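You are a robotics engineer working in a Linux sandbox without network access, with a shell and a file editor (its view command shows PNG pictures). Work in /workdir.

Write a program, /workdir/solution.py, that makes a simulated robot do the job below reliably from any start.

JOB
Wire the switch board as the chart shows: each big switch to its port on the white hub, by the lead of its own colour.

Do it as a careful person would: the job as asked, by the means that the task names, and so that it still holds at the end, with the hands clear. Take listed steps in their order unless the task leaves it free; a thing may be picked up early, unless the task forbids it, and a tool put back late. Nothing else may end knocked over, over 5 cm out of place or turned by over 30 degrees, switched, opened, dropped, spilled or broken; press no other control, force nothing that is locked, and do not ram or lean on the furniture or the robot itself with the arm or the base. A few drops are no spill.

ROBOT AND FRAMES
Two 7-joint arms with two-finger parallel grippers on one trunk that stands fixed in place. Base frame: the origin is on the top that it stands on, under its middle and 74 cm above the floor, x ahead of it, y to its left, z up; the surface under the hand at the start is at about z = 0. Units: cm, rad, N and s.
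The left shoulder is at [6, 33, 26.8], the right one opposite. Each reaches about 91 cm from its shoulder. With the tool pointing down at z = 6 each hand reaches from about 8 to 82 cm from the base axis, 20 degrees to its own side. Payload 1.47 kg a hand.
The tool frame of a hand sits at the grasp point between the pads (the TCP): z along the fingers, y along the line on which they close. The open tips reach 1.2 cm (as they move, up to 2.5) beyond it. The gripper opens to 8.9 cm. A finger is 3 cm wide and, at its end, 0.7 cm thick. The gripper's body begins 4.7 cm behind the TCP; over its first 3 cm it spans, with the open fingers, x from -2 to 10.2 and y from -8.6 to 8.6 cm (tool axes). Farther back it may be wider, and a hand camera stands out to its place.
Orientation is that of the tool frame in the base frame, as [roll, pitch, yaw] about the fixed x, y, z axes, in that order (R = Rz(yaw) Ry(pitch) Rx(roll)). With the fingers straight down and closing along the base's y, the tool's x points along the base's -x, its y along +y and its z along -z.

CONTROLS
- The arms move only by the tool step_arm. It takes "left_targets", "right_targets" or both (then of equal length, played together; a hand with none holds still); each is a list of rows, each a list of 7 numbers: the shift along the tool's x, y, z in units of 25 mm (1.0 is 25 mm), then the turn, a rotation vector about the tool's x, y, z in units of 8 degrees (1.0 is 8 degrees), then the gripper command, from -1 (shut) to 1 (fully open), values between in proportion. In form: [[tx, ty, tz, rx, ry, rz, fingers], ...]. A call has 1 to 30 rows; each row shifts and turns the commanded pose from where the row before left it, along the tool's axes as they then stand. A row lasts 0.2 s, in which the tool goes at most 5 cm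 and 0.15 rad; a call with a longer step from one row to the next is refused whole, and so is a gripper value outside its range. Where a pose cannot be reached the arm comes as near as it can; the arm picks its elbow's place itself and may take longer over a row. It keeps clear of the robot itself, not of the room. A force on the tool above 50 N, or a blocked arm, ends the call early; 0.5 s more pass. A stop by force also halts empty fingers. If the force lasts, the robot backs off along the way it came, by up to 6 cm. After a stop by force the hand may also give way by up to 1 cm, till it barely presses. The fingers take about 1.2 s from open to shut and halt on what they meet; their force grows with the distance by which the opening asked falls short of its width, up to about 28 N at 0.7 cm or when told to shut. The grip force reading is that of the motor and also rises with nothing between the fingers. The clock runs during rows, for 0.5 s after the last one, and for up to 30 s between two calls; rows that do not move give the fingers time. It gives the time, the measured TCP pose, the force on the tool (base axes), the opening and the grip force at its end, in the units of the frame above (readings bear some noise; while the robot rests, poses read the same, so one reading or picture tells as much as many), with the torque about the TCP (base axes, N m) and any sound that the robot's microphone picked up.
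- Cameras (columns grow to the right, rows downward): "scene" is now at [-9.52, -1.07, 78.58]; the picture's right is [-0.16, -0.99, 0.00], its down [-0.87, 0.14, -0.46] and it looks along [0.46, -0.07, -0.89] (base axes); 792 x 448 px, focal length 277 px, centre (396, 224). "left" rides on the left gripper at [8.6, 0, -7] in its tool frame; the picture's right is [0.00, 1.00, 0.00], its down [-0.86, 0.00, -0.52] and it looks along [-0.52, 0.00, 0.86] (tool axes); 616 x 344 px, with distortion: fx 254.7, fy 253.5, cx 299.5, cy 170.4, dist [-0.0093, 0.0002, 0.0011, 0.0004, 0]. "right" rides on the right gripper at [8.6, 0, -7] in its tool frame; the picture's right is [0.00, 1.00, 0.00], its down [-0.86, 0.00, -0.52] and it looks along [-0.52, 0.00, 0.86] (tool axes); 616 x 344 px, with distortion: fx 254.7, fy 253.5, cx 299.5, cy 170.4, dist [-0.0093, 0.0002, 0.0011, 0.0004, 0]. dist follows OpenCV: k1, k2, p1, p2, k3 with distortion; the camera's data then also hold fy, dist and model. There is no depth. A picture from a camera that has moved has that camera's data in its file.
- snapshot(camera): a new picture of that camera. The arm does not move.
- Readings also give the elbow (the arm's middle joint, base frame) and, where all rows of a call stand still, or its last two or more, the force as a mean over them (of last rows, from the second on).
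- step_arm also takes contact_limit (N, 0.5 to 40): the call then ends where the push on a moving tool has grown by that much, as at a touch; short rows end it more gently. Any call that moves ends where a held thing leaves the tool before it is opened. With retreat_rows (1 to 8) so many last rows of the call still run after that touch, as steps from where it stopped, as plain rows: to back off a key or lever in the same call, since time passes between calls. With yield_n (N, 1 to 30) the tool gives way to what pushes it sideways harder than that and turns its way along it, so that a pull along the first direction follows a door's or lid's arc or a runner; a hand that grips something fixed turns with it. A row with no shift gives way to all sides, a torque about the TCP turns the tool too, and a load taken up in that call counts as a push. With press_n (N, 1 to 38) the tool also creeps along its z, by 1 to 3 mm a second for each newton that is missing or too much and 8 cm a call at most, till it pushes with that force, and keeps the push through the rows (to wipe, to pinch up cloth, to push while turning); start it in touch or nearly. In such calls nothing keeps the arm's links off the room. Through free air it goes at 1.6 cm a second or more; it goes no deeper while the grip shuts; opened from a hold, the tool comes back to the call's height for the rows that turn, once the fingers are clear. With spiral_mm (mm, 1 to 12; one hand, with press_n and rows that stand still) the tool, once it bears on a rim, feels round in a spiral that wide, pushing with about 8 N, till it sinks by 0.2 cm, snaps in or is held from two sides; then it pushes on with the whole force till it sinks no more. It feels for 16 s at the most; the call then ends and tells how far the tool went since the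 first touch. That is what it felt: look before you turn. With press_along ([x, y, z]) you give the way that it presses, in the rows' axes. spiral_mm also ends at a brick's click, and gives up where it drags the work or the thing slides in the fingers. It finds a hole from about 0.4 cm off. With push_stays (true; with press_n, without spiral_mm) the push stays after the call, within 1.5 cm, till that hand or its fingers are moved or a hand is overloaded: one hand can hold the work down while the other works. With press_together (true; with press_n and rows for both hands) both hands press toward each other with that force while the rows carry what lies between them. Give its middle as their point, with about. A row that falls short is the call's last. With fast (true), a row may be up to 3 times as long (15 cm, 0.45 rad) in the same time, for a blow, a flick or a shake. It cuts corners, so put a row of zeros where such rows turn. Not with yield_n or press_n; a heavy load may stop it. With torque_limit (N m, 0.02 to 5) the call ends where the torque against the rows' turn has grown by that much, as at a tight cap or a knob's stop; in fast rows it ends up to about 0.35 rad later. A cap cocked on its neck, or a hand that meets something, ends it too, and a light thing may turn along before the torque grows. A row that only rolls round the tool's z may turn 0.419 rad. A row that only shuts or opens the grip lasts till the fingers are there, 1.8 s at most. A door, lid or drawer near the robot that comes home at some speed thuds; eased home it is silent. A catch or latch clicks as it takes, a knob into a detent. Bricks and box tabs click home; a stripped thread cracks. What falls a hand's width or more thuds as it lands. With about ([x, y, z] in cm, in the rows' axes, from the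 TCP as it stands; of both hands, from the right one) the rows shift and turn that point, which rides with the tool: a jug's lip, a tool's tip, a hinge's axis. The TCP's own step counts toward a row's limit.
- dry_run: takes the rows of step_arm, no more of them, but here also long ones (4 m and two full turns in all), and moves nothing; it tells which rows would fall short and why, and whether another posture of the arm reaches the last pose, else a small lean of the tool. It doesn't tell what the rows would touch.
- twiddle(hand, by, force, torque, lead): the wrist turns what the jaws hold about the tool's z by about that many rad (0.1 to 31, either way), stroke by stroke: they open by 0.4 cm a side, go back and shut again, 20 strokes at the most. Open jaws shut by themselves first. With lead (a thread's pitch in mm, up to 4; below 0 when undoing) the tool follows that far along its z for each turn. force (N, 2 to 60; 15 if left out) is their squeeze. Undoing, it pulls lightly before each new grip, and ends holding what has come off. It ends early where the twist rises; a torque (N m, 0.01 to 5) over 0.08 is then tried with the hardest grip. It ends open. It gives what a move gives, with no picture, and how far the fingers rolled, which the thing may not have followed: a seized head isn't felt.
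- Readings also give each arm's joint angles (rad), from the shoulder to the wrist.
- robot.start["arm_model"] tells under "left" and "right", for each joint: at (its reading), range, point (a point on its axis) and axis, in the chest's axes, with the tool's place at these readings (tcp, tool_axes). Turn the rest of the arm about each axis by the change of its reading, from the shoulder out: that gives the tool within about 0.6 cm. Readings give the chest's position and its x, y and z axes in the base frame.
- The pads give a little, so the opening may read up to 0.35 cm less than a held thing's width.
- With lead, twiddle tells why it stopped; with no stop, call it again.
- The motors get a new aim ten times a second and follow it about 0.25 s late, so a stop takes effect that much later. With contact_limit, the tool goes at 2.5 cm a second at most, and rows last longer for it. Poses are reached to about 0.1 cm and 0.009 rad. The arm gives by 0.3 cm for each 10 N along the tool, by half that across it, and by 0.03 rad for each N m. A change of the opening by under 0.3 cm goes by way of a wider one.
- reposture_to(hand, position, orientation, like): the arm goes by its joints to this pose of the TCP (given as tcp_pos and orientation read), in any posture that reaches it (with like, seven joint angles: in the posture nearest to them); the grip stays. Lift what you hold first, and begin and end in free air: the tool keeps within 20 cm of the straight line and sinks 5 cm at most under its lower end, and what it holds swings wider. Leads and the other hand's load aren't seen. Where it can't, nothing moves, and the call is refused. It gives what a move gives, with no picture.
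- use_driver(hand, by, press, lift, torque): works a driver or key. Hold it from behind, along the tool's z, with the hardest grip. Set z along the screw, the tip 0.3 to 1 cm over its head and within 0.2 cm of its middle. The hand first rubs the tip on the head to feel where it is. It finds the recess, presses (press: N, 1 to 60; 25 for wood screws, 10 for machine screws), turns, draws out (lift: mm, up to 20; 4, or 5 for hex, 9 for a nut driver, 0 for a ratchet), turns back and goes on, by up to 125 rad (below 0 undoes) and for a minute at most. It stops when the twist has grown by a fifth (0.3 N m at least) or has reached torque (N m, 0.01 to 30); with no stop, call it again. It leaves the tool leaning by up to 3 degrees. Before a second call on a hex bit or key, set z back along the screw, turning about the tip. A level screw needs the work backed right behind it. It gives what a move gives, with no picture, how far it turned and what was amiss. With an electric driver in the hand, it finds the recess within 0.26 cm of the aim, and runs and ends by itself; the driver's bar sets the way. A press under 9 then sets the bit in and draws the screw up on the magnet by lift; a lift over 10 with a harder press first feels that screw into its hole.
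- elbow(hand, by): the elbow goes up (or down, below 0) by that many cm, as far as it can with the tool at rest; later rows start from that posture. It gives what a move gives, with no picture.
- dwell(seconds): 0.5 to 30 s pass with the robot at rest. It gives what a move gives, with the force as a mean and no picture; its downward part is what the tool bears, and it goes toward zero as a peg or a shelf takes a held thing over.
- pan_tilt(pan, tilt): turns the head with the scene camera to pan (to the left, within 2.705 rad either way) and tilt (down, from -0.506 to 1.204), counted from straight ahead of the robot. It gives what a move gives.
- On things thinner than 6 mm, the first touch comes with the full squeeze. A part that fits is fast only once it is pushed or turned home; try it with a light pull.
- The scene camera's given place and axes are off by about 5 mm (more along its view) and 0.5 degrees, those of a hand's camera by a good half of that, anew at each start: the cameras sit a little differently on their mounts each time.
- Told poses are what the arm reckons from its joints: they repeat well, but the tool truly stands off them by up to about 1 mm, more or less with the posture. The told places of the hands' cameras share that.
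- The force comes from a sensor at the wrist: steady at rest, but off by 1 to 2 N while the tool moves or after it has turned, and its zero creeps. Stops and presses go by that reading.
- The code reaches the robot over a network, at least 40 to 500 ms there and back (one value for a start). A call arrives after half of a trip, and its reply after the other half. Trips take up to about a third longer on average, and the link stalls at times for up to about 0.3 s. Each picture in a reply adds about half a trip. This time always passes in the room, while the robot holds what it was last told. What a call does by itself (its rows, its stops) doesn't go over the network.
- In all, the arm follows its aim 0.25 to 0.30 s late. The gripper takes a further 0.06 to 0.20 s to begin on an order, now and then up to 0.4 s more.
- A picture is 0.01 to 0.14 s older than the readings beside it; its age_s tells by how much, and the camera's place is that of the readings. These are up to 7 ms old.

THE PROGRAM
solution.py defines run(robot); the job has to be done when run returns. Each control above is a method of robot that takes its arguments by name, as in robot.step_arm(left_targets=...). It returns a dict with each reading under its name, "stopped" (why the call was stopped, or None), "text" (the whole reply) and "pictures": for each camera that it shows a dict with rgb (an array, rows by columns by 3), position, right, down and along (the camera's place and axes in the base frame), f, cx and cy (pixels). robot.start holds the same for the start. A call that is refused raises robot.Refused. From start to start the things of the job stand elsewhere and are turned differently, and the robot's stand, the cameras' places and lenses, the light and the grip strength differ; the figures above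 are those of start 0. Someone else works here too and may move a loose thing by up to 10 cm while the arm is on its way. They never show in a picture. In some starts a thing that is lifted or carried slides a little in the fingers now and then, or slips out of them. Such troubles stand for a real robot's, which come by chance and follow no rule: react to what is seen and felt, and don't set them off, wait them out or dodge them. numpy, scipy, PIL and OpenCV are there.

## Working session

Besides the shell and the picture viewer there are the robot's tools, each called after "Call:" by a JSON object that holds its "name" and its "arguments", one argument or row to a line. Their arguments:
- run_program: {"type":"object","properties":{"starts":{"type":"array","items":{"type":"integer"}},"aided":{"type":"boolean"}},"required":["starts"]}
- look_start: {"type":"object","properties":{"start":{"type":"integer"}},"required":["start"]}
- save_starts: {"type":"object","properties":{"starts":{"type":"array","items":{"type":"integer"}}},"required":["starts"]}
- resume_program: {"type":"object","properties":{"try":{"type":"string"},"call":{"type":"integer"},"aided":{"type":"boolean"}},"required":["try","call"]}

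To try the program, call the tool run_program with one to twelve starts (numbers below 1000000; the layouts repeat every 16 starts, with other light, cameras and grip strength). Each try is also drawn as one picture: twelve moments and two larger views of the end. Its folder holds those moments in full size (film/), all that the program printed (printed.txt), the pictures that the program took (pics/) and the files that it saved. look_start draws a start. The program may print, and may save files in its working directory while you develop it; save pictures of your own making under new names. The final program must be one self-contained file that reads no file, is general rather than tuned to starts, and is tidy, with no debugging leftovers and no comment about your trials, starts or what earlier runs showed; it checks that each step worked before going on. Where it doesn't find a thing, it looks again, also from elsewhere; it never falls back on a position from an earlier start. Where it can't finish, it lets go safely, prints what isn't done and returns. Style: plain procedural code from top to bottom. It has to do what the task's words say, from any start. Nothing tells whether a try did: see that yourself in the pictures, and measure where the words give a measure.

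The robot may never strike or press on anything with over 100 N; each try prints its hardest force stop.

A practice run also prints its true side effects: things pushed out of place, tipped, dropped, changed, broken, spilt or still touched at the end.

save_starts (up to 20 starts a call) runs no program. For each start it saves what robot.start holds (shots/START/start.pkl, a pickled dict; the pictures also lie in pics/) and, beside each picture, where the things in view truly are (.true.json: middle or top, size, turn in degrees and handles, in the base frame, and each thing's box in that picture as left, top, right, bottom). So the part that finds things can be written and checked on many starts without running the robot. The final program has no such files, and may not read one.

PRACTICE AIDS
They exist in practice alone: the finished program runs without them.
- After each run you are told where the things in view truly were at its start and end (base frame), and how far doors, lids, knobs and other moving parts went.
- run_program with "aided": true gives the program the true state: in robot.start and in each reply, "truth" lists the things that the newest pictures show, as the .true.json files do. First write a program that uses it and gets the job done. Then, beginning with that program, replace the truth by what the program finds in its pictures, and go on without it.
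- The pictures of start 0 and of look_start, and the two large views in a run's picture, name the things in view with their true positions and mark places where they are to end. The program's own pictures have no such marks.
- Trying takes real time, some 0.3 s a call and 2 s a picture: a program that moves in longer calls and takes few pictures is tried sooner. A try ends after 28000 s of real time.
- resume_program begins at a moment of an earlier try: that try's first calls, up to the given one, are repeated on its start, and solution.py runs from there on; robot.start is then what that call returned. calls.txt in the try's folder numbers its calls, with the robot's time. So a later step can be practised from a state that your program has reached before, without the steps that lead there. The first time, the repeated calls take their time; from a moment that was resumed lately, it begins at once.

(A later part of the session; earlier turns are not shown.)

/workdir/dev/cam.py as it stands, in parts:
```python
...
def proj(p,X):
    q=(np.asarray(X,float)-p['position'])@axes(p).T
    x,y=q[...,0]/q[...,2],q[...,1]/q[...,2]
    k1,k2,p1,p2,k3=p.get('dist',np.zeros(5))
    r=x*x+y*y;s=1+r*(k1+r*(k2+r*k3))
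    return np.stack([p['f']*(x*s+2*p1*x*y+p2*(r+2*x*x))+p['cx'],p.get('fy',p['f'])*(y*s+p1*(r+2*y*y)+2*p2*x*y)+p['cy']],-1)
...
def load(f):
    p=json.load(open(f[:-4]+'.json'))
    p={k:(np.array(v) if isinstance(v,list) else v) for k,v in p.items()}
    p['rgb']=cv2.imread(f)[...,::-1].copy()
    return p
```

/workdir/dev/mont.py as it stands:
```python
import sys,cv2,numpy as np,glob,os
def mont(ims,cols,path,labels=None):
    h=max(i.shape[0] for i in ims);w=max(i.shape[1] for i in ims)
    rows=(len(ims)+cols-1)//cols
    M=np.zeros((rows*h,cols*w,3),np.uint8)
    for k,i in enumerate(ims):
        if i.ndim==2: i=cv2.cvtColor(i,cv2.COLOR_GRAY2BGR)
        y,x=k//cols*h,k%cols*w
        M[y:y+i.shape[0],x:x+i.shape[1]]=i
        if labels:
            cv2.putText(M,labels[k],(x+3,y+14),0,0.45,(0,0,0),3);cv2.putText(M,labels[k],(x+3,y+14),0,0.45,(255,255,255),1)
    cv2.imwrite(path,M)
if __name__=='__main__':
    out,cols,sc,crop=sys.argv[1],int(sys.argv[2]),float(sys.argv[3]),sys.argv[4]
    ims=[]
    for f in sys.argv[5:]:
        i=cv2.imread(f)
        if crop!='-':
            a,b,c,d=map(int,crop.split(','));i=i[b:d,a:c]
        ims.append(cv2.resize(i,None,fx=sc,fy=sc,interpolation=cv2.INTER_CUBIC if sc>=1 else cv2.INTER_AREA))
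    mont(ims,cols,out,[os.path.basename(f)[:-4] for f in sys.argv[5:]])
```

View /workdir/v/a.png

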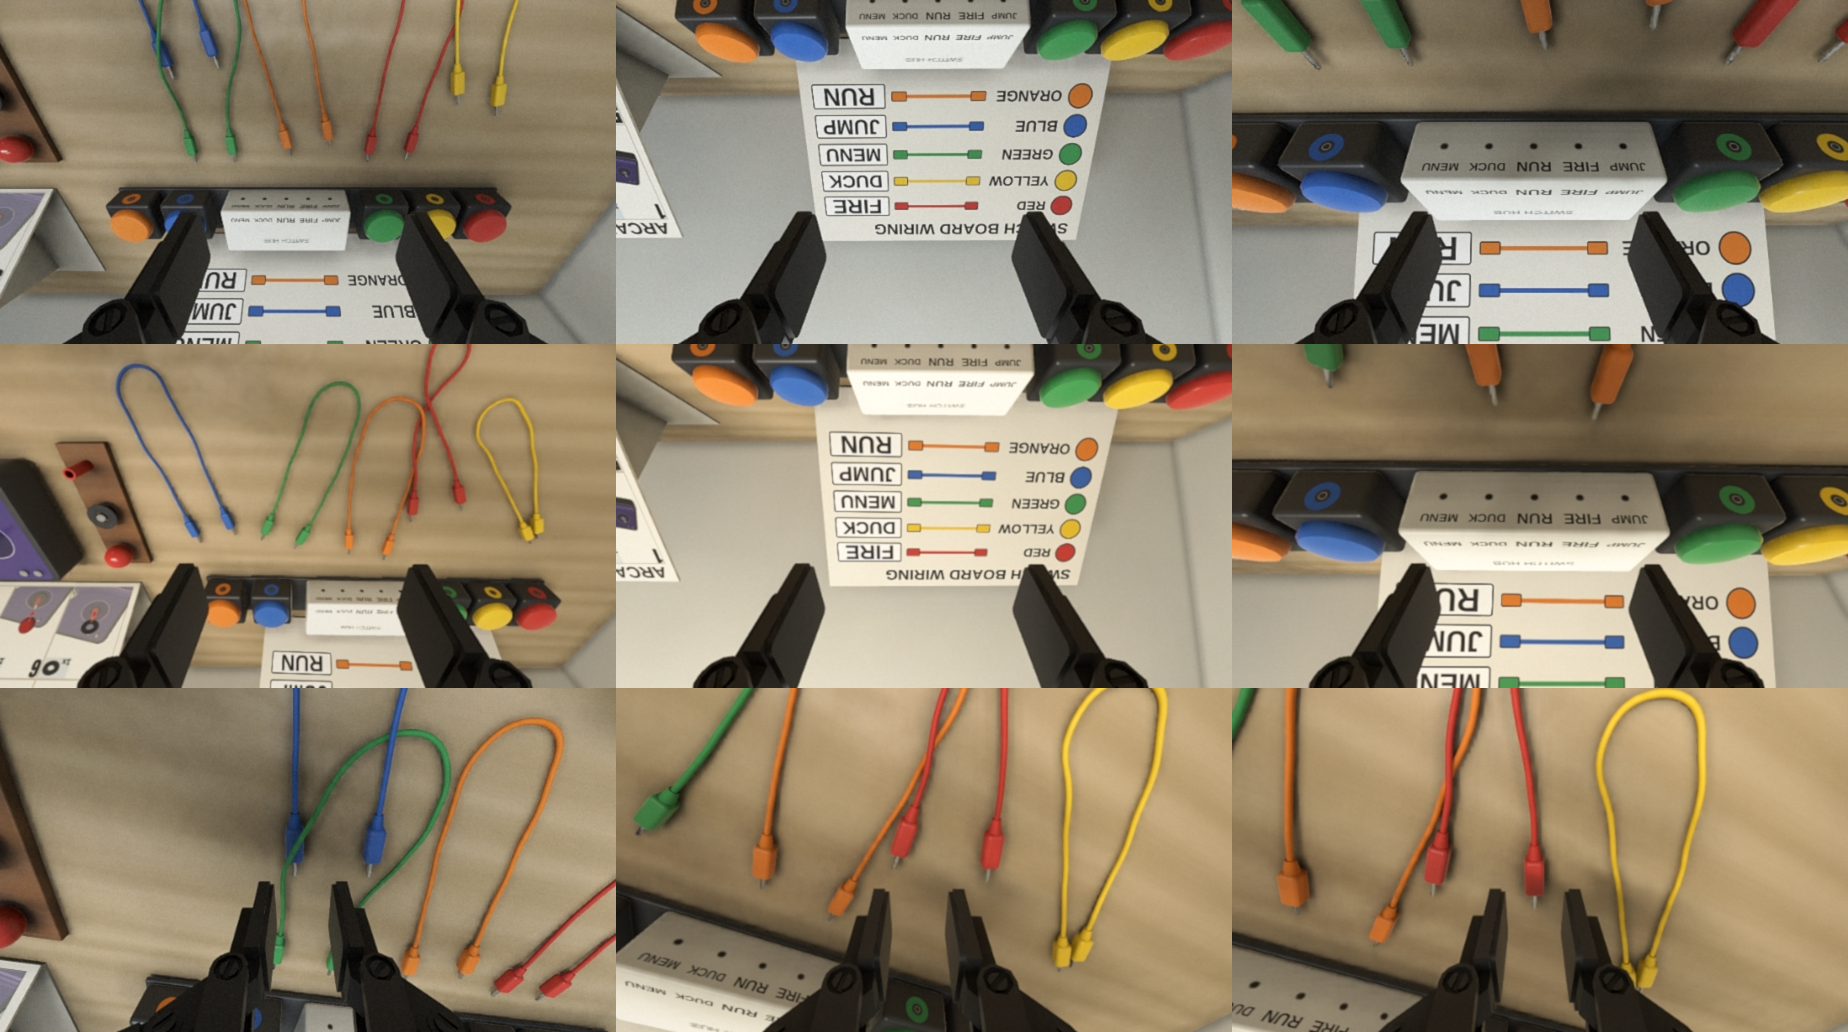

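View /workdir/v/b.png

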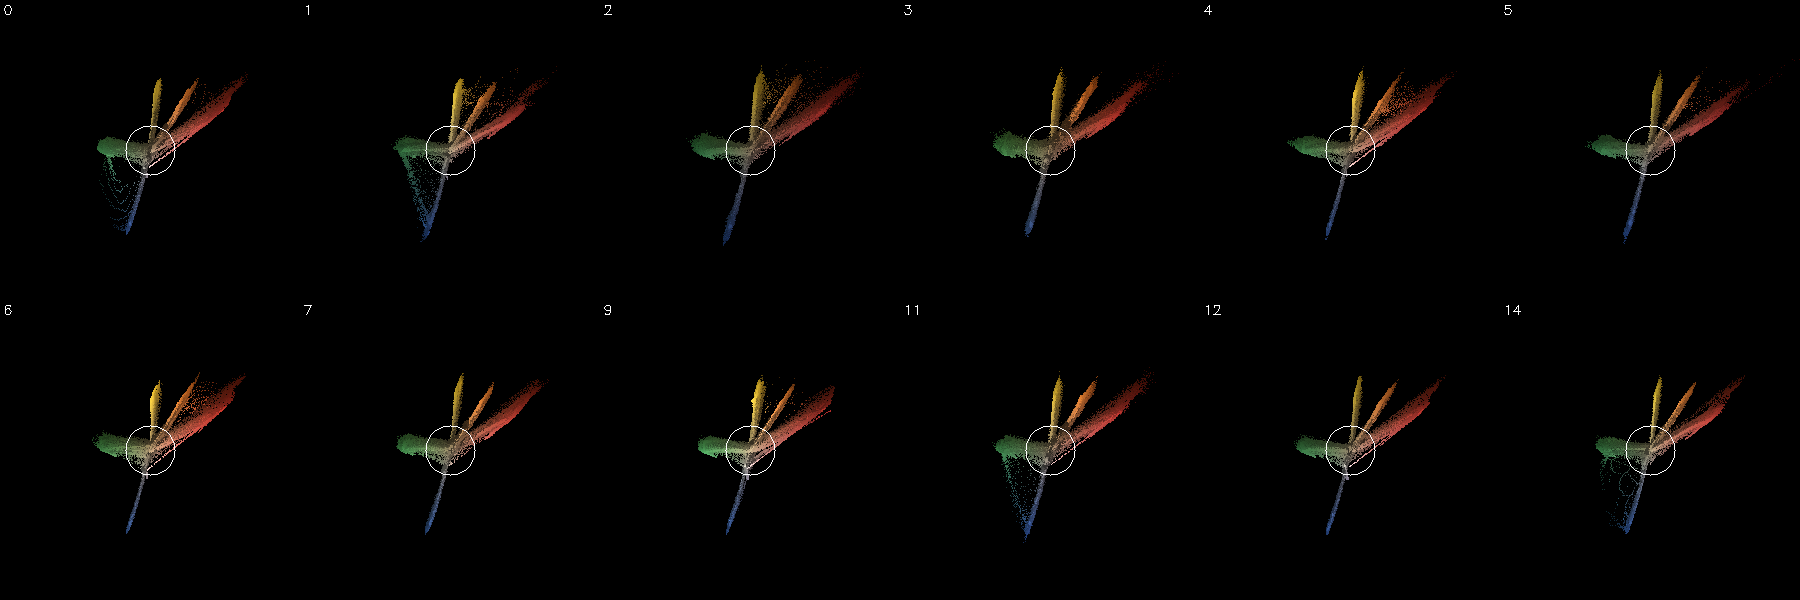

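```bash
cd /workdir; mkdir -p src; cat > src/a_head.py <<'EOF'
"""Wire the switch board as its chart shows.

The robot finds the board, reads the chart and the hub's labels, and then takes the ten plugs
one by one from the table and pushes each into its socket until it snaps home.
Lengths are in cm, angles in rad, forces in N; places are in the base frame.
"""
import itertools

import cv2
import numpy as np
from scipy import ndimage
from scipy.optimize import least_squares, linear_sum_assignment
from scipy.spatial.transform import Rotation

UP = np.array([0.0, 0.0, 1.0])

# Each colour as seen against the table's own colour: direction (degrees) and strength.
COLOURS = {"red": (33, 0.30), "orange": (57, 0.26), "yellow": (83, 0.22),
           "green": (177, 0.17), "blue": (254, 0.29)}

# A plug along its own axis, counted from the middle of its body.
BODY = np.array([1.2, 0.6, 0.6])    # half sizes
SLEEVE_END = -2.4
PIN_LENGTH = 1.4
PIN_TIP = BODY[0] + PIN_LENGTH
CORD_RADIUS = 0.18

# The board.
SOCKET_Z = 3.28
CAP_Z, CAP_RADIUS, CAP_SETBACK = 5.8, 2.2, 3.0
RING_RADII = (0.55, 1.12)
PORT_RADIUS = 0.25

# The gripper. Edges of an open finger in the tool frame, with y counted from the pad.
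FINGER_EDGES = [((1.5, 0.27, 1.2), (1.5, 0.52, 1.2)), ((0.9, 0.0, 1.15), (-0.9, 0.0, 1.15)),
                ((-1.45, 0.0, 0.6), (-1.45, 0.0, -1.2)), ((1.5, 0.7, -0.1), (1.5, 0.7, 0.8))]
EOF
cat > src/b_vision.py <<'EOF'


# ---------------------------------------------------------------- geometry and pictures

def heading(yaw):
    return np.array([np.cos(yaw), np.sin(yaw), 0.0])


def leftward(yaw):
    return np.array([-np.sin(yaw), np.cos(yaw), 0.0])


def wrap(angle):
    return (angle + np.pi) % (2 * np.pi) - np.pi


def turn(rotvec):
    return Rotation.from_rotvec(rotvec).as_matrix()


def tool_axes(yaw, lean=0.0):
    """Fingers down, the camera looking toward yaw; lean tips the fingers ahead."""
    return turn([0, 0, yaw]) @ turn([0, -lean, 0]) @ np.diag([-1.0, 1.0, -1.0])


def make_view(picture):
    return {"rgb": np.asarray(picture["rgb"], np.float32),
            "at": np.array(picture["position"], float),
            "axes": np.array([picture["right"], picture["down"], picture["along"]], float).T,
            "focal": np.array([picture["f"], picture.get("fy", picture["f"])]),
            "centre": np.array([picture["cx"], picture["cy"]]),
            "dist": np.array(picture.get("dist", np.zeros(5)), float)}


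def project(view, points):
    local = (np.asarray(points, float) - view["at"]) @ view["axes"]
    depth = np.maximum(local[..., 2], 0.3 * np.hypot(local[..., 0], local[..., 1]) + 1e-6)
    x, y = local[..., 0] / depth, local[..., 1] / depth
    k1, k2, p1, p2, k3 = view["dist"]
    r = x * x + y * y
    gain = 1 + r * (k1 + r * (k2 + r * k3))
    bent = np.stack([x * gain + 2 * p1 * x * y + p2 * (r + 2 * x * x),
                     y * gain + p1 * (r + 2 * y * y) + 2 * p2 * x * y], -1)
    return bent * view["focal"] + view["centre"]


def rays(view, pixels):
    flat = ((np.asarray(pixels, float) - view["centre"]) / view["focal"]).reshape(-1, 1, 2)
    flat = cv2.undistortPoints(flat, np.eye(3), view["dist"]).reshape(-1, 2)
    out = np.c_[flat, np.ones(len(flat))] @ view["axes"].T
    out /= np.linalg.norm(out, axis=1, keepdims=True)
    return out.reshape(np.shape(pixels)[:-1] + (3,))


def point_at_height(view, pixel, height):
    ray = rays(view, pixel)
    return view["at"] + ray * (height - view["at"][2]) / ray[2]


def grid(origin, across, down, span_across, span_down, step):
    """Points of a plane, laid out like a picture."""
    a = np.arange(span_across[0], span_across[1] + step / 2, step)
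    b = np.arange(span_down[0], span_down[1] + step / 2, step)
    return origin + a[None, :, None] * across + b[:, None, None] * down


def sample(view, layer, points, outside=0.0):
    """What a layer of the picture shows at a two-dimensional array of points."""
    pixels = project(view, points).astype(np.float32)
    return cv2.remap(layer, pixels[..., 0], pixels[..., 1], cv2.INTER_LINEAR,
                     borderValue=(outside,) * 3)


def table_colour(view, middle):
    seen = sample(view, view["rgb"], grid(middle, heading(0), leftward(0), (-6, 6), (-20, 20), 0.5))
    return np.median(seen[seen.max(axis=2) > 60], axis=0)


def add_colours(view, table):
    """Adds, for each lead colour, the share of every pixel that shows it."""
    smooth = cv2.GaussianBlur(view["rgb"], (0, 0), 0.6)
    share = (smooth + 1) / table
    share /= share.sum(axis=2, keepdims=True)
    a = (share[..., 0] - share[..., 1]) / np.sqrt(2)
    b = (share[..., 0] + share[..., 1] - 2 * share[..., 2]) / np.sqrt(6)
    view["tint"] = np.hypot(a, b).astype(np.float32)
    view["grey"] = view["rgb"].mean(axis=2)
    nearest = np.argmin([abs(wrap(np.arctan2(b, a) - np.radians(way))) for way, _ in COLOURS.values()], 0)
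    lit = np.clip((np.ptp(smooth, axis=2) - 10) / 8, 0, 1)
    for index, (colour, (_, strength)) in enumerate(COLOURS.items()):
        amount = np.clip((view["tint"] / strength - 0.3) / 0.45, 0, 1)
        view[colour] = (amount * lit * (nearest == index)).astype(np.float32)
    return view


def peak(scores):
    """Row and column of the highest score, finer than a cell, and that score."""
    row, col = np.unravel_index(np.argmax(scores), scores.shape)
    blobs, _ = ndimage.label(scores > scores[row, col] - 0.1)
    weight = (scores - scores[row, col] + 0.1) * (blobs == blobs[row, col])
    return np.array(ndimage.center_of_mass(weight)), scores[row, col]


# ---------------------------------------------------------------- the board and the chart

def find_switch_row(view):
    """Rough places of the five switches' sockets from their round caps, or None."""
    step = 0.25
    points = grid(CAP_Z * UP, leftward(0), heading(0), (-50, 55), (20, 75), step)
    caps = {}
    for colour in COLOURS:
        radius = ndimage.distance_transform_edt(sample(view, view[colour], points) > 0.4) * step
        radius = ndimage.gaussian_filter(radius, 1.5)
        tops = (radius == ndimage.maximum_filter(radius, 15)) & (abs(radius - CAP_RADIUS) < 1.0)
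        caps[colour] = points[tops][np.argsort(abs(radius[tops] - CAP_RADIUS))[:4]]
    best, row = 0.8, None
    for choice in itertools.product(*caps.values()):
        choice = np.array(choice)
        if np.diff(np.sort(choice[:, 1])).min() > 2 * CAP_RADIUS:
            yaw = row_yaw(choice)
            scatter = np.std(choice @ heading(yaw))
            if scatter < best:
                best, row = scatter, choice - CAP_SETBACK * heading(yaw) + (SOCKET_Z - CAP_Z) * UP
    return None if row is None else dict(zip(COLOURS, row))


def row_yaw(points):
    """The direction into the face on which a row of sockets lies."""
    points = np.array(list(points))
    return -np.arctan(np.polyfit(points[:, 1], points[:, 0], 1)[0])


def find_left_edge(view):
    """How far to the left the table top is seen to go; a wall may stand there."""
    points = grid(np.zeros(3), leftward(0), heading(0), (-20, 90), (25, 60), 0.3)
    bare = ndimage.binary_opening(sample(view, view["tint"], points, 1.0) < 0.04, iterations=3)
    parts, _ = ndimage.label(bare)
    bare = parts == 1 + np.argmax(np.bincount(parts.ravel(), minlength=2)[1:])
    return np.percentile(np.where(bare, points[..., 1], 0).max(axis=1), 85)


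def face_patch(place, yaw, half_width, half_height, step):
    return grid(place, -leftward(yaw), -UP, (-half_width, half_width), (-half_height, half_height), step)


def disc(radius, half_size, step):
    span = np.arange(-half_size, half_size + step / 2, step)
    return np.clip((radius - np.hypot(*np.meshgrid(span, span))) / 0.12 + 0.5, 0, 1).astype(np.float32)


def find_socket(view, place, yaw, colour, reach, narrow=False):
    """The pixel of the socket near a place: a switch's coloured ring, or without colour a port.

    With narrow, only as much of a ring is used as shows between the fingers."""
    step = 0.025
    if colour is None:
        size, layer = 0.45, view["grey"]
        pattern = -disc(PORT_RADIUS, size, step)
    else:
        size, layer = (0.65 if narrow else 1.4), view[colour]
        pattern = disc(RING_RADII[1], size, step) - disc(RING_RADII[0], size, step)
    patch = sample(view, layer, face_patch(place, yaw, reach + size, reach + size, step))
    (row, col), score = peak(cv2.matchTemplate(patch, pattern, cv2.TM_CCOEFF_NORMED))
    if score < 0.7 or np.ptp(patch) < 0.3:
        return None
    return project(view, place - (col * step - reach) * leftward(yaw) - (row * step - reach) * UP)


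def find_ports(view, place, yaw):
    """The pixels of the hub's evenly spaced ports around a place, left to right, or None."""
    step, size = 0.05, 0.5
    points = face_patch(place, yaw, 10.5, 1.3, step)
    patch = sample(view, view["grey"], points)
    scores = cv2.matchTemplate(patch, -disc(PORT_RADIUS, size, step), cv2.TM_CCOEFF_NORMED)
    rim = round(size / step)
    tops = (scores == ndimage.maximum_filter(scores, 31)) & (scores > 0.7)
    spots = points[rim:-rim, rim:-rim][tops][np.argsort(-scores[tops])[:8]]
    for row in itertools.combinations(sorted(spots, key=lambda spot: -spot[1]), len(COLOURS)):
        if np.ptp(np.diff(row, axis=0), axis=0).max() < 0.25:
            pixels = [find_socket(view, spot, yaw, None, 0.2) for spot in row]
            if all(pixel is not None for pixel in pixels):
                return pixels
    return None


def word_shape(patch, framed):
    """The dark lettering of an upright patch, cut out and brought to one size, or None."""
    ink = np.clip(1 - patch / np.percentile(patch, 80), 0, 1)
    parts, _ = ndimage.label(ink > 0.45 * np.percentile(ink, 98))
    height, width = ink.shape
    letters = [(rows, cols) for rows, cols in ndimage.find_objects(parts)
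               if rows.start < height / 2 < rows.stop
               and 0.2 * height < rows.stop - rows.start < (0.68 if framed else 0.9) * height
               and cols.start > 0 and cols.stop < width]
    if not letters:
        return None
    top, bottom = np.median([(rows.start, rows.stop) for rows, _ in letters], axis=0).astype(int)
    word = ink[top:bottom, min(c.start for _, c in letters):max(c.stop for _, c in letters)]
    word = cv2.GaussianBlur(cv2.resize(word, (64, 16), interpolation=cv2.INTER_AREA), (0, 0), 1.0)
    word -= word.mean()
    return word.ravel() / np.linalg.norm(word)


def chart_words(view, place, yaw):
    """For each colour, the word in the frame to the right of its drawn lead, or None."""
    step = 0.1
    points = face_patch(place * [1, 1, 0] + 14 * heading(yaw) + 17 * UP, yaw, 28, 17, step)
    words = {}
    for colour in COLOURS:
        drawn = ndimage.binary_closing(sample(view, view[colour], points) > 0.15, np.ones((1, 9)))
        parts, _ = ndimage.label(drawn)
        bars = [(cols.stop - cols.start, index + 1) for index, (rows, cols) in enumerate(ndimage.find_objects(parts))
                if cols.stop - cols.start > max(4 * (rows.stop - rows.start), 6 / step)]
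        if not bars:
            return None
        length, index = max(bars)
        length *= step
        middle = points[parts == index].mean(axis=0) - 0.95 * length * leftward(yaw)
        patch = sample(view, view["grey"], face_patch(middle, yaw, 0.44 * length, 0.17 * length, 0.04))
        words[colour] = word_shape(patch, True)
        if words[colour] is None:
            return None
    return words


def match_labels(words, view, ports, yaw):
    """For each colour, the number of the port whose label is the chart's word, or None."""
    half = np.linalg.norm(ports[1] - ports[0]) / 2
    labels = [word_shape(sample(view, view["grey"], face_patch(port + 1.55 * UP, yaw, half, 0.65, 0.02)), False)
              for port in ports]
    if any(label is None for label in labels):
        return None
    likeness = np.array(list(words.values())) @ np.array(labels).T
    rows, cols = linear_sum_assignment(-likeness)
    if likeness[rows, cols].mean() < 0.5 or (likeness.argmax(axis=1) == cols).sum() < len(cols) - 1:
        return None
    return dict(zip(words, cols))


# ---------------------------------------------------------------- where a hand's camera sits

def mounted(view, error):
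    """A hand's view with its camera shifted and turned on the mount (tool axes)."""
    axes = view["tool"][1]
    return dict(view, at=view["told"][0] + axes @ error[:3], axes=turn(axes @ error[3:]) @ view["told"][1])


def finger_outline(views):
    """Points on the open fingers' edges, the pixels at which they show, and the edges' normals."""
    view = views[0]
    place, axes = view["tool"]
    light = cv2.GaussianBlur(np.max([v["grey"] for v in views], axis=0), (0, 0), 0.7)
    points, normals = [], []
    for side, edge in itertools.product((1, -1), FINGER_EDGES):
        line = place + ((np.linspace(*edge, 6) + [0, view["gap"] / 2, 0]) * [1, side, 1]) @ axes.T
        du, dv = np.diff(project(view, line[[0, -1]]), axis=0)[0]
        points += list(line)
        normals += [np.array([-dv, du]) / np.hypot(du, dv)] * len(line)
    points, normals = np.array(points), np.array(normals)
    pixels = project(view, points)
    middles = np.repeat([half.mean(axis=0) for half in np.split(pixels, 2)], len(pixels) // 2, axis=0)
    normals *= np.sign(((pixels - middles) * normals).sum(axis=1))[:, None]

    def contrast(at):
        outer, inner = [ndimage.map_coordinates(light, np.moveaxis(at + s * normals, -1, 0)[::-1], order=1)
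                        for s in (1, -1)]
        return outer - inner

    shifts = np.array(list(itertools.product(np.arange(-0.8, 0.81, 0.07), repeat=3)))
    tried = project(view, points + shifts[:, None])
    pixels = tried[np.argmax(np.minimum(contrast(tried), 40).sum(axis=1))]
    offsets = np.arange(-3, 3.01, 0.2)
    profile = contrast(pixels + offsets[:, None, None] * normals)
    weight = np.maximum(profile - 0.6 * profile.max(axis=0), 1e-9)
    return points, pixels + (offsets @ weight / weight.sum(axis=0))[:, None] * normals, normals


def fit_mount(views, sightings, sockets):
    """The camera's error on its mount and the sockets' places, from the fingers' outline and
    from sightings (view, socket's name, pixel) of the sockets, which lie in one level row."""
    points, pixels, normals = finger_outline(views)
    names = list(sockets)
    yaw = row_yaw(sockets.values())
    places = np.array(list(sockets.values()))

    def row(x):
        return {name: x[7] * heading(x[6]) + offset * leftward(x[6]) + SOCKET_Z * UP
                for name, offset in zip(names, x[8:])}

    def misfit(x):
        at = row(x)
        edges = ((project(mounted(views[0], x[:6]), points) - pixels) * normals).sum(axis=1)
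        seen = [project(mounted(view, x[:6]), at[name]) - pixel for view, name, pixel in sightings]
        return np.concatenate([edges, *seen, x[:3] / 0.5, x[3:6] / 0.006])

    start = np.r_[np.zeros(6), yaw, np.mean(places @ heading(yaw)), places @ leftward(yaw)]
    fit = least_squares(misfit, start, loss="soft_l1")
    return fit.x[:6], row(fit.x), np.sqrt(np.mean(fit.fun ** 2))
EOF
cat > dev/ld.py <<'EOF'
import glob,pickle,json,sys,time
sys.path.insert(0,'dev')
from mont import mont
for f in sorted(glob.glob('src/[a-y]_*.py')): exec(compile(open(f).read(),f,'exec'))
np.set_printoptions(precision=3,suppress=True,linewidth=200)
def old_view(p,table=None):
    v=make_view(p);h=p['cam'];r=p['reading']
    v['tool']=(np.array(r[h+'_tcp_pos']),Rotation.from_euler('xyz',r[h+'_orientation']).as_matrix());v['gap']=r[h+'_finger_gap']
    v['told']=(v['at'],v['axes']);v['truth']=p.get('truth')
    return v if table is None else add_colours(v,table)
def bgr(v): return np.ascontiguousarray(np.clip(v['rgb'],0,255).astype(np.uint8)[...,::-1])
EOF
cat > dev/t1.py <<'EOF'
exec(open('dev/ld.py').read())
OUT={}
for s in [0,1,2,3,4,5,6,7,9,11,12,14]:
    t0=time.time()
    st=pickle.load(open(f'runs/005_start{s}/start.pkl','rb'));P=pickle.load(open(f'runs/005_start{s}/mypics.pkl','rb'))
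    v=make_view(st['pictures']['scene']);add_colours(v,table_colour(v,np.array([25.,0,0])))
    row=find_switch_row(v);wall=find_left_edge(v);yaw=row_yaw(row.values())
    tab=table_colour(old_view(P[0]),np.array([25.,0,0]))
    V=[old_view(p,tab) for p in P[:4]]
    hub=(row['green']+row['blue'])/2
    sg=[]
    for k in (0,2,3):
        for c in COLOURS:
            px=find_socket(V[k],row[c],yaw,c,1.6)
            if px is not None: sg.append((V[k],c,px))
    sh=np.median([point_at_height(v_,px,SOCKET_Z)-row[c] for v_,c,px in sg if v_ is V[2]],axis=0)
    ports=find_ports(V[2],hub+sh,yaw)
    so=dict(row)
    for i,px in enumerate(ports):
        so[i]=point_at_height(V[2],px,SOCKET_Z);sg.append((V[2],i,px))
        q=find_socket(V[3],so[i],yaw,None,0.6)
        if q is not None: sg.append((V[3],i,q))
    err,so,rms=fit_mount(V,sg,so);yaw=row_yaw(so.values())
    V=[mounted(v_,err) for v_ in V]
    w=chart_words(V[1],hub,yaw);m=w and match_labels(w,V[2],[so[i] for i in range(5)],yaw)
    b=[t for p in P for t in p['truth'] if t['name']=='switch board']
    mid=(so['red']+so['orange'])/2
    print(s,'wall %.1f'%wall,len(sg),err,'rms %.2f'%rms,mid+4*heading(yaw),round(np.degrees(yaw),2),b and (b[0]['centre'],b[0]['yaw']),m and [int(x) for x in m.values()],'%.1fs'%(time.time()-t0))
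    print('    ',np.array([(p-mid)@leftward(yaw) for p in so.values()]),sh)
    pts,px,n=finger_outline([old_view(p,tab) for p in P[:4]])
    print('    ',((px-project(V[0],pts))*n).sum(1).reshape(8,6).mean(1))
    OUT[s]=(err,so,tab)
pickle.dump(OUT,open('dev/cal005.pkl','wb'))
EOF
python3 dev/t1.py
```

```text
0 wall 49.6 18 [ 0.183 -0.188  0.071  0.004 -0.016 -0.002] rms 0.51 [50.809 -0.111  3.28 ] 0.61 ([50.8, -0.1, 3.1], -89.0) None 1.0s
     [ 24.512 -24.512  17.512  10.432 -16.892   3.016   0.035  -2.954  -5.942  -8.932] [-0.905  0.226 -0.   ]
     [-0.81   0.605 -0.019  0.63  -0.266  0.576 -0.023  0.567]
1 wall 49.0 20 [-0.027 -0.118 -0.06   0.001 -0.008  0.001] rms 0.50 [41.02   1.032  3.28 ] 0.02 ([41.0, 1.0, 3.1], -90.0) None 0.8s
     [ 24.468 -24.468  17.337  10.447 -16.935   2.995   0.004  -2.984  -5.974  -8.965] [-0.135 -0.091 -0.   ]
     [-0.867  0.544  0.152  0.741 -0.308  0.652  0.12   0.796]
2 wall 48.4 19 [ 0.108  0.215  0.219 -0.004 -0.003 -0.007] rms 1.46 [45.066  4.151  3.28 ] 0.25 ([45.0, 4.3, 3.1], -90.0) None 0.9s
     [ 24.519 -24.519  17.459  10.524 -16.866   3.05    0.061  -2.931  -5.922  -8.91 ] [ 0.88   0.569 -0.   ]
     [-0.557  0.635  0.199  0.735 -0.508  0.708  0.202  0.837]
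3 wall 48.7 19 [ 0.397 -0.034  0.073 -0.001 -0.005 -0.005] rms 0.51 [45.25   1.227  3.28 ] -1.22 ([45.3, 1.3, 3.1], -91.0) [1, 2, 3, 4, 0] 0.9s
     [ 24.398 -24.398  17.366  10.453 -16.798   3.04    0.066  -2.913  -5.888  -8.873] [ 0.579  0.462 -0.   ]
     [-0.734  0.591  0.278  0.909 -0.402  0.761  0.154  0.857]
4 wall 54.4 18 [ 0.083 -0.001  0.188 -0.001 -0.007 -0.006] rms 0.59 [46.003  5.869  3.28 ] 0.19 ([46.0, 6.0, 3.1], -90.0) [1, 2, 3, 4, 0] 0.9s
     [ 24.411 -24.411  17.279  10.45  -16.816   3.07    0.1    -2.881  -5.86   -8.847] [ 0.674 -0.512 -0.   ]
     [-0.682  0.528  0.321  0.917 -0.462  0.753  0.235  1.025]
5 wall 49.3 19 [-0.084 -0.154  0.194  0.001 -0.005 -0.001] rms 0.50 [45.17 -0.4   3.28] -1.0 ([45.1, -0.4, 3.1], -91.0) [1, 2, 3, 4, 0] 1.0s
     [ 24.52  -24.52   17.422  10.46  -16.974   2.961  -0.043  -3.038  -6.035  -9.028] [ 0.283  0.067 -0.   ]
     [-0.582  0.574  0.268  0.845 -0.444  0.787  0.193  0.946]
6 wall 59.8 17 [ 0.191 -0.17   0.246  0.002 -0.007 -0.002] rms 0.46 [49.84  12.433  3.28 ] -0.73 ([49.9, 12.4, 3.1], -91.0) None 0.9s
     [ 24.445 -24.445  14.852  10.355 -16.898   2.929  -0.057  -3.035  -6.011  -8.987] [ 0.094  0.155 -0.   ]
     [-0.488  0.628  0.04   0.674 -0.543  0.556  0.104  0.699]
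7 wall 53.2 18 [ 0.292 -0.003  0.589 -0.001 -0.003 -0.001] rms 3.06 [49.937  8.486  3.28 ] -0.04 ([50.1, 8.5, 3.1], -90.0) None 0.8s
     [ 24.305 -24.305  17.367  10.243 -18.431   2.891  -0.072  -3.032  -5.989  -8.945] [0.55  0.587 0.   ]
     [-0.731  0.691  0.057  0.572 -0.239  0.895 -0.05   0.56 ]
9 wall 49.0 18 [ 0.518  0.001 -0.025  0.001 -0.008 -0.002] rms 0.47 [50.979  0.895  3.28 ] 0.13 ([51.0, 1.0, 3.1], -90.0) None 0.9s
     [ 24.405 -24.405  17.435  10.386 -16.788   3.016   0.048  -2.92   -5.893  -8.873] [ 1.071 -0.544  0.   ]
     [-0.621  0.561  0.016  0.62  -0.431  0.658 -0.024  0.665]
11 wall 48.1 19 [ 0.38   0.122 -0.456  0.003 -0.004 -0.005] rms 0.46 [45.044 -0.245  3.28 ] 0.11 ([45.1, -0.2, 3.1], -90.0) None 0.7s
     [ 24.461 -24.461  17.402  10.44  -16.871   2.997   0.009  -2.975  -5.96   -8.946] [ 0.763  0.038 -0.   ]
     [-0.638  0.466  0.253  0.684 -0.303  0.656  0.18   0.794]
12 wall 49.3 18 [ 0.318 -0.025  0.145 -0.004 -0.003  0.002] rms 2.05 [49.78  -0.658  3.28 ] -1.11 ([50.1, -0.4, 3.1], -91.0) None 1.0s
     [ 24.163 -24.163  14.1     7.789 -16.506   3.062   0.13   -2.805  -5.744  -8.687] [-0.812 -2.035 -0.   ]
     [-0.525  0.607 -0.019  0.653 -0.595  0.612 -0.018  0.643]
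14 wall 48.4 17 [-0.268 -0.056  0.431  0.002 -0.01  -0.003] rms 1.08 [46.012 -0.614  3.28 ] -0.31 ([46.0, 1.0, 3.1], -90.0) None 0.9s
     [ 22.948 -22.948  16.303  12.031 -15.356   4.459   1.473  -1.507  -4.485  -7.464] [-0.595 -0.427 -0.   ]
     [-0.824  0.621  0.19   0.892 -0.346  0.758  0.093  0.828]
```

```bash
cd /workdir; cat > dev/t2.py <<'EOF'
exec(open('dev/ld.py').read())
C=pickle.load(open('dev/cal005.pkl','rb'))
OFF={'red':24.5,'yellow':17.5,'green':10.5,'blue':-17,'orange':-24.5,0:3,1:0,2:-3,3:-6,4:-9}
D=[];ims=[]
for s,(err,so,tab) in C.items():
    P=pickle.load(open(f'runs/005_start{s}/mypics.pkl','rb'))
    V=[old_view(p,tab) for p in P[:4]]
    b=[t for p in P for t in p['truth'] if t['name']=='switch board'][0];yaw=np.radians(b['yaw']+90)
    c=np.array(b['centre'])*[1,1,0]
    sg=[]
    for k in (0,2,3):
        m=mounted(V[k],err)
        for n,o in OFF.items():
            X=c-4*heading(yaw)+o*leftward(yaw)+SOCKET_Z*UP;u=project(m,X)
            if u[1]>195 and not 235<u[0]<365 or not 25<u[0]<590: continue
            px=find_socket(m,X,yaw,n if n in COLOURS else None,0.7)
            if px is not None: sg.append((V[k],n,px))
    D.append((V,sg,c,yaw,finger_outline(V)))
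    m=mounted(V[1],err)
    ims.append(sample(m,m['rgb'],face_patch(c+10*heading(yaw)+17*UP,yaw,28,17,0.125))[...,::-1].astype(np.uint8))
print([len(d[1]) for d in D])
def res(x,verbose=False):
    g=x[:8];out=[g[:5]/0.3,g[5:]/0.1]
    for i,(V,sg,c,yaw,(pts,px,n)) in enumerate(D):
        e=x[8+9*i:17+9*i];A=V[0]['tool'][1]
        d=np.zeros((2,4,6,3))
        d[:,0,:,2]+=g[0];d[:,1,:,2]+=g[1];d[:,[0,3],:,0]+=g[4];d[:,2,:,0]-=g[4]
        for j,sd in enumerate((1,-1)): d[j,1:3,:,1]+=sd*g[2];d[j,3,:,1]+=sd*g[3]
        f=((project(mounted(V[0],e[:6]),pts+d.reshape(-1,3)@A.T)-px)*n).sum(1)
        y=yaw+e[8]
        q=np.array([project(mounted(v,e[:6]),c+[e[6],e[7],0]-(4+(g[6] if k in COLOURS else 0))*heading(y)+OFF[k]*leftward(y)+(SOCKET_Z+(g[7] if k in COLOURS else g[5]))*UP)-u for v,k,u in sg])
        out+=[f/0.4,q.ravel()/0.3,e[:3]/0.2,e[3:6]/0.004,e[6:8]/0.06,[e[8]/0.005]]
        if verbose: print(e,f.reshape(8,6).mean(1),q.std(0))
    return np.concatenate(out)
r=least_squares(res,np.zeros(8+9*len(D)),loss='soft_l1',max_nfev=15);print(r.x[:8]);res(r.x,True);print(r.x[8:].reshape(-1,9).mean(0))
mont(ims,4,'v/a.png')
EOF
python3 dev/t2.py
```

```text
[17, 17, 17, 17, 17, 17, 16, 17, 17, 17, 17, 17]
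[-0.133 -0.103 -0.056  0.008 -0.039 -0.015 -0.03  -0.012]
[ 0.064 -0.081 -0.02   0.01  -0.011  0.002  0.011 -0.032 -0.003] [ 0.015 -0.15   0.245 -0.023 -0.197 -0.059 -0.189  0.556] [0.812 0.606]
[-0.085 -0.047 -0.066  0.005 -0.008  0.004  0.055 -0.005  0.003] [-0.703 -0.423  0.206 -0.354 -1.224 -0.535  0.03  -0.153] [0.54  0.316]
[-0.012  0.073  0.061 -0.011  0.007 -0.014  0.006  0.021  0.011] [-0.079  0.221 -0.082 -0.085  0.045  0.248  0.198 -0.637] [0.573 0.567]
[ 0.169 -0.016 -0.044  0.002  0.008 -0.006 -0.001  0.004 -0.001] [ 0.215 -0.506 -0.508  0.494  0.337 -0.762 -0.911  0.99 ] [0.532 0.931]
[-0.014 -0.02   0.053 -0.002 -0.001 -0.008  0.016 -0.005  0.004] [ 0.092  0.479  0.03  -0.587 -0.014  0.165  0.011 -0.582] [0.272 0.448]
[-0.121 -0.064  0.033  0.006  0.     0.001  0.017 -0.03   0.006] [-0.6    1.233  1.283 -2.016 -0.29   0.191 -0.081 -0.725] [0.664 0.429]
[ 0.044 -0.068  0.065  0.007  0.004  0.004 -0.013 -0.041  0.   ] [ 0.291  0.422  0.231 -0.28   0.189  0.289 -0.102  0.111] [0.58  0.704]
[ 0.059 -0.018  0.101 -0.007  0.022  0.001 -0.046 -0.012 -0.007] [ 4.416  3.317  0.02  -0.113  2.677  1.828  0.113  0.183] [0.902 1.232]
[ 0.175 -0.    -0.061  0.001  0.008 -0.004  0.016 -0.001  0.007] [ 0.1   -1.561 -1.032  2.051  0.224 -1.985 -1.586  2.504] [1.317 1.59 ]
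[ 0.094  0.008 -0.127  0.007 -0.009 -0.01   0.042 -0.003  0.028] [-1.579 -5.649 -3.793  5.224 -0.445 -1.59  -0.714  1.82 ] [2.116 1.135]
[ 0.138 -0.028  0.029 -0.003  0.002  0.    -0.034 -0.029  0.   ] [ 1.263  0.385 -0.194  0.868  1.716  0.062 -0.899  1.463] [0.676 0.494]
[-0.155  0.006  0.078  0.002 -0.004 -0.004 -0.021 -0.01  -0.002] [ 0.094  4.646  3.745 -5.459 -0.228  1.488  0.689 -2.257] [1.105 0.506]
[ 0.03  -0.021  0.009  0.001  0.001 -0.003  0.004 -0.012  0.004]
```

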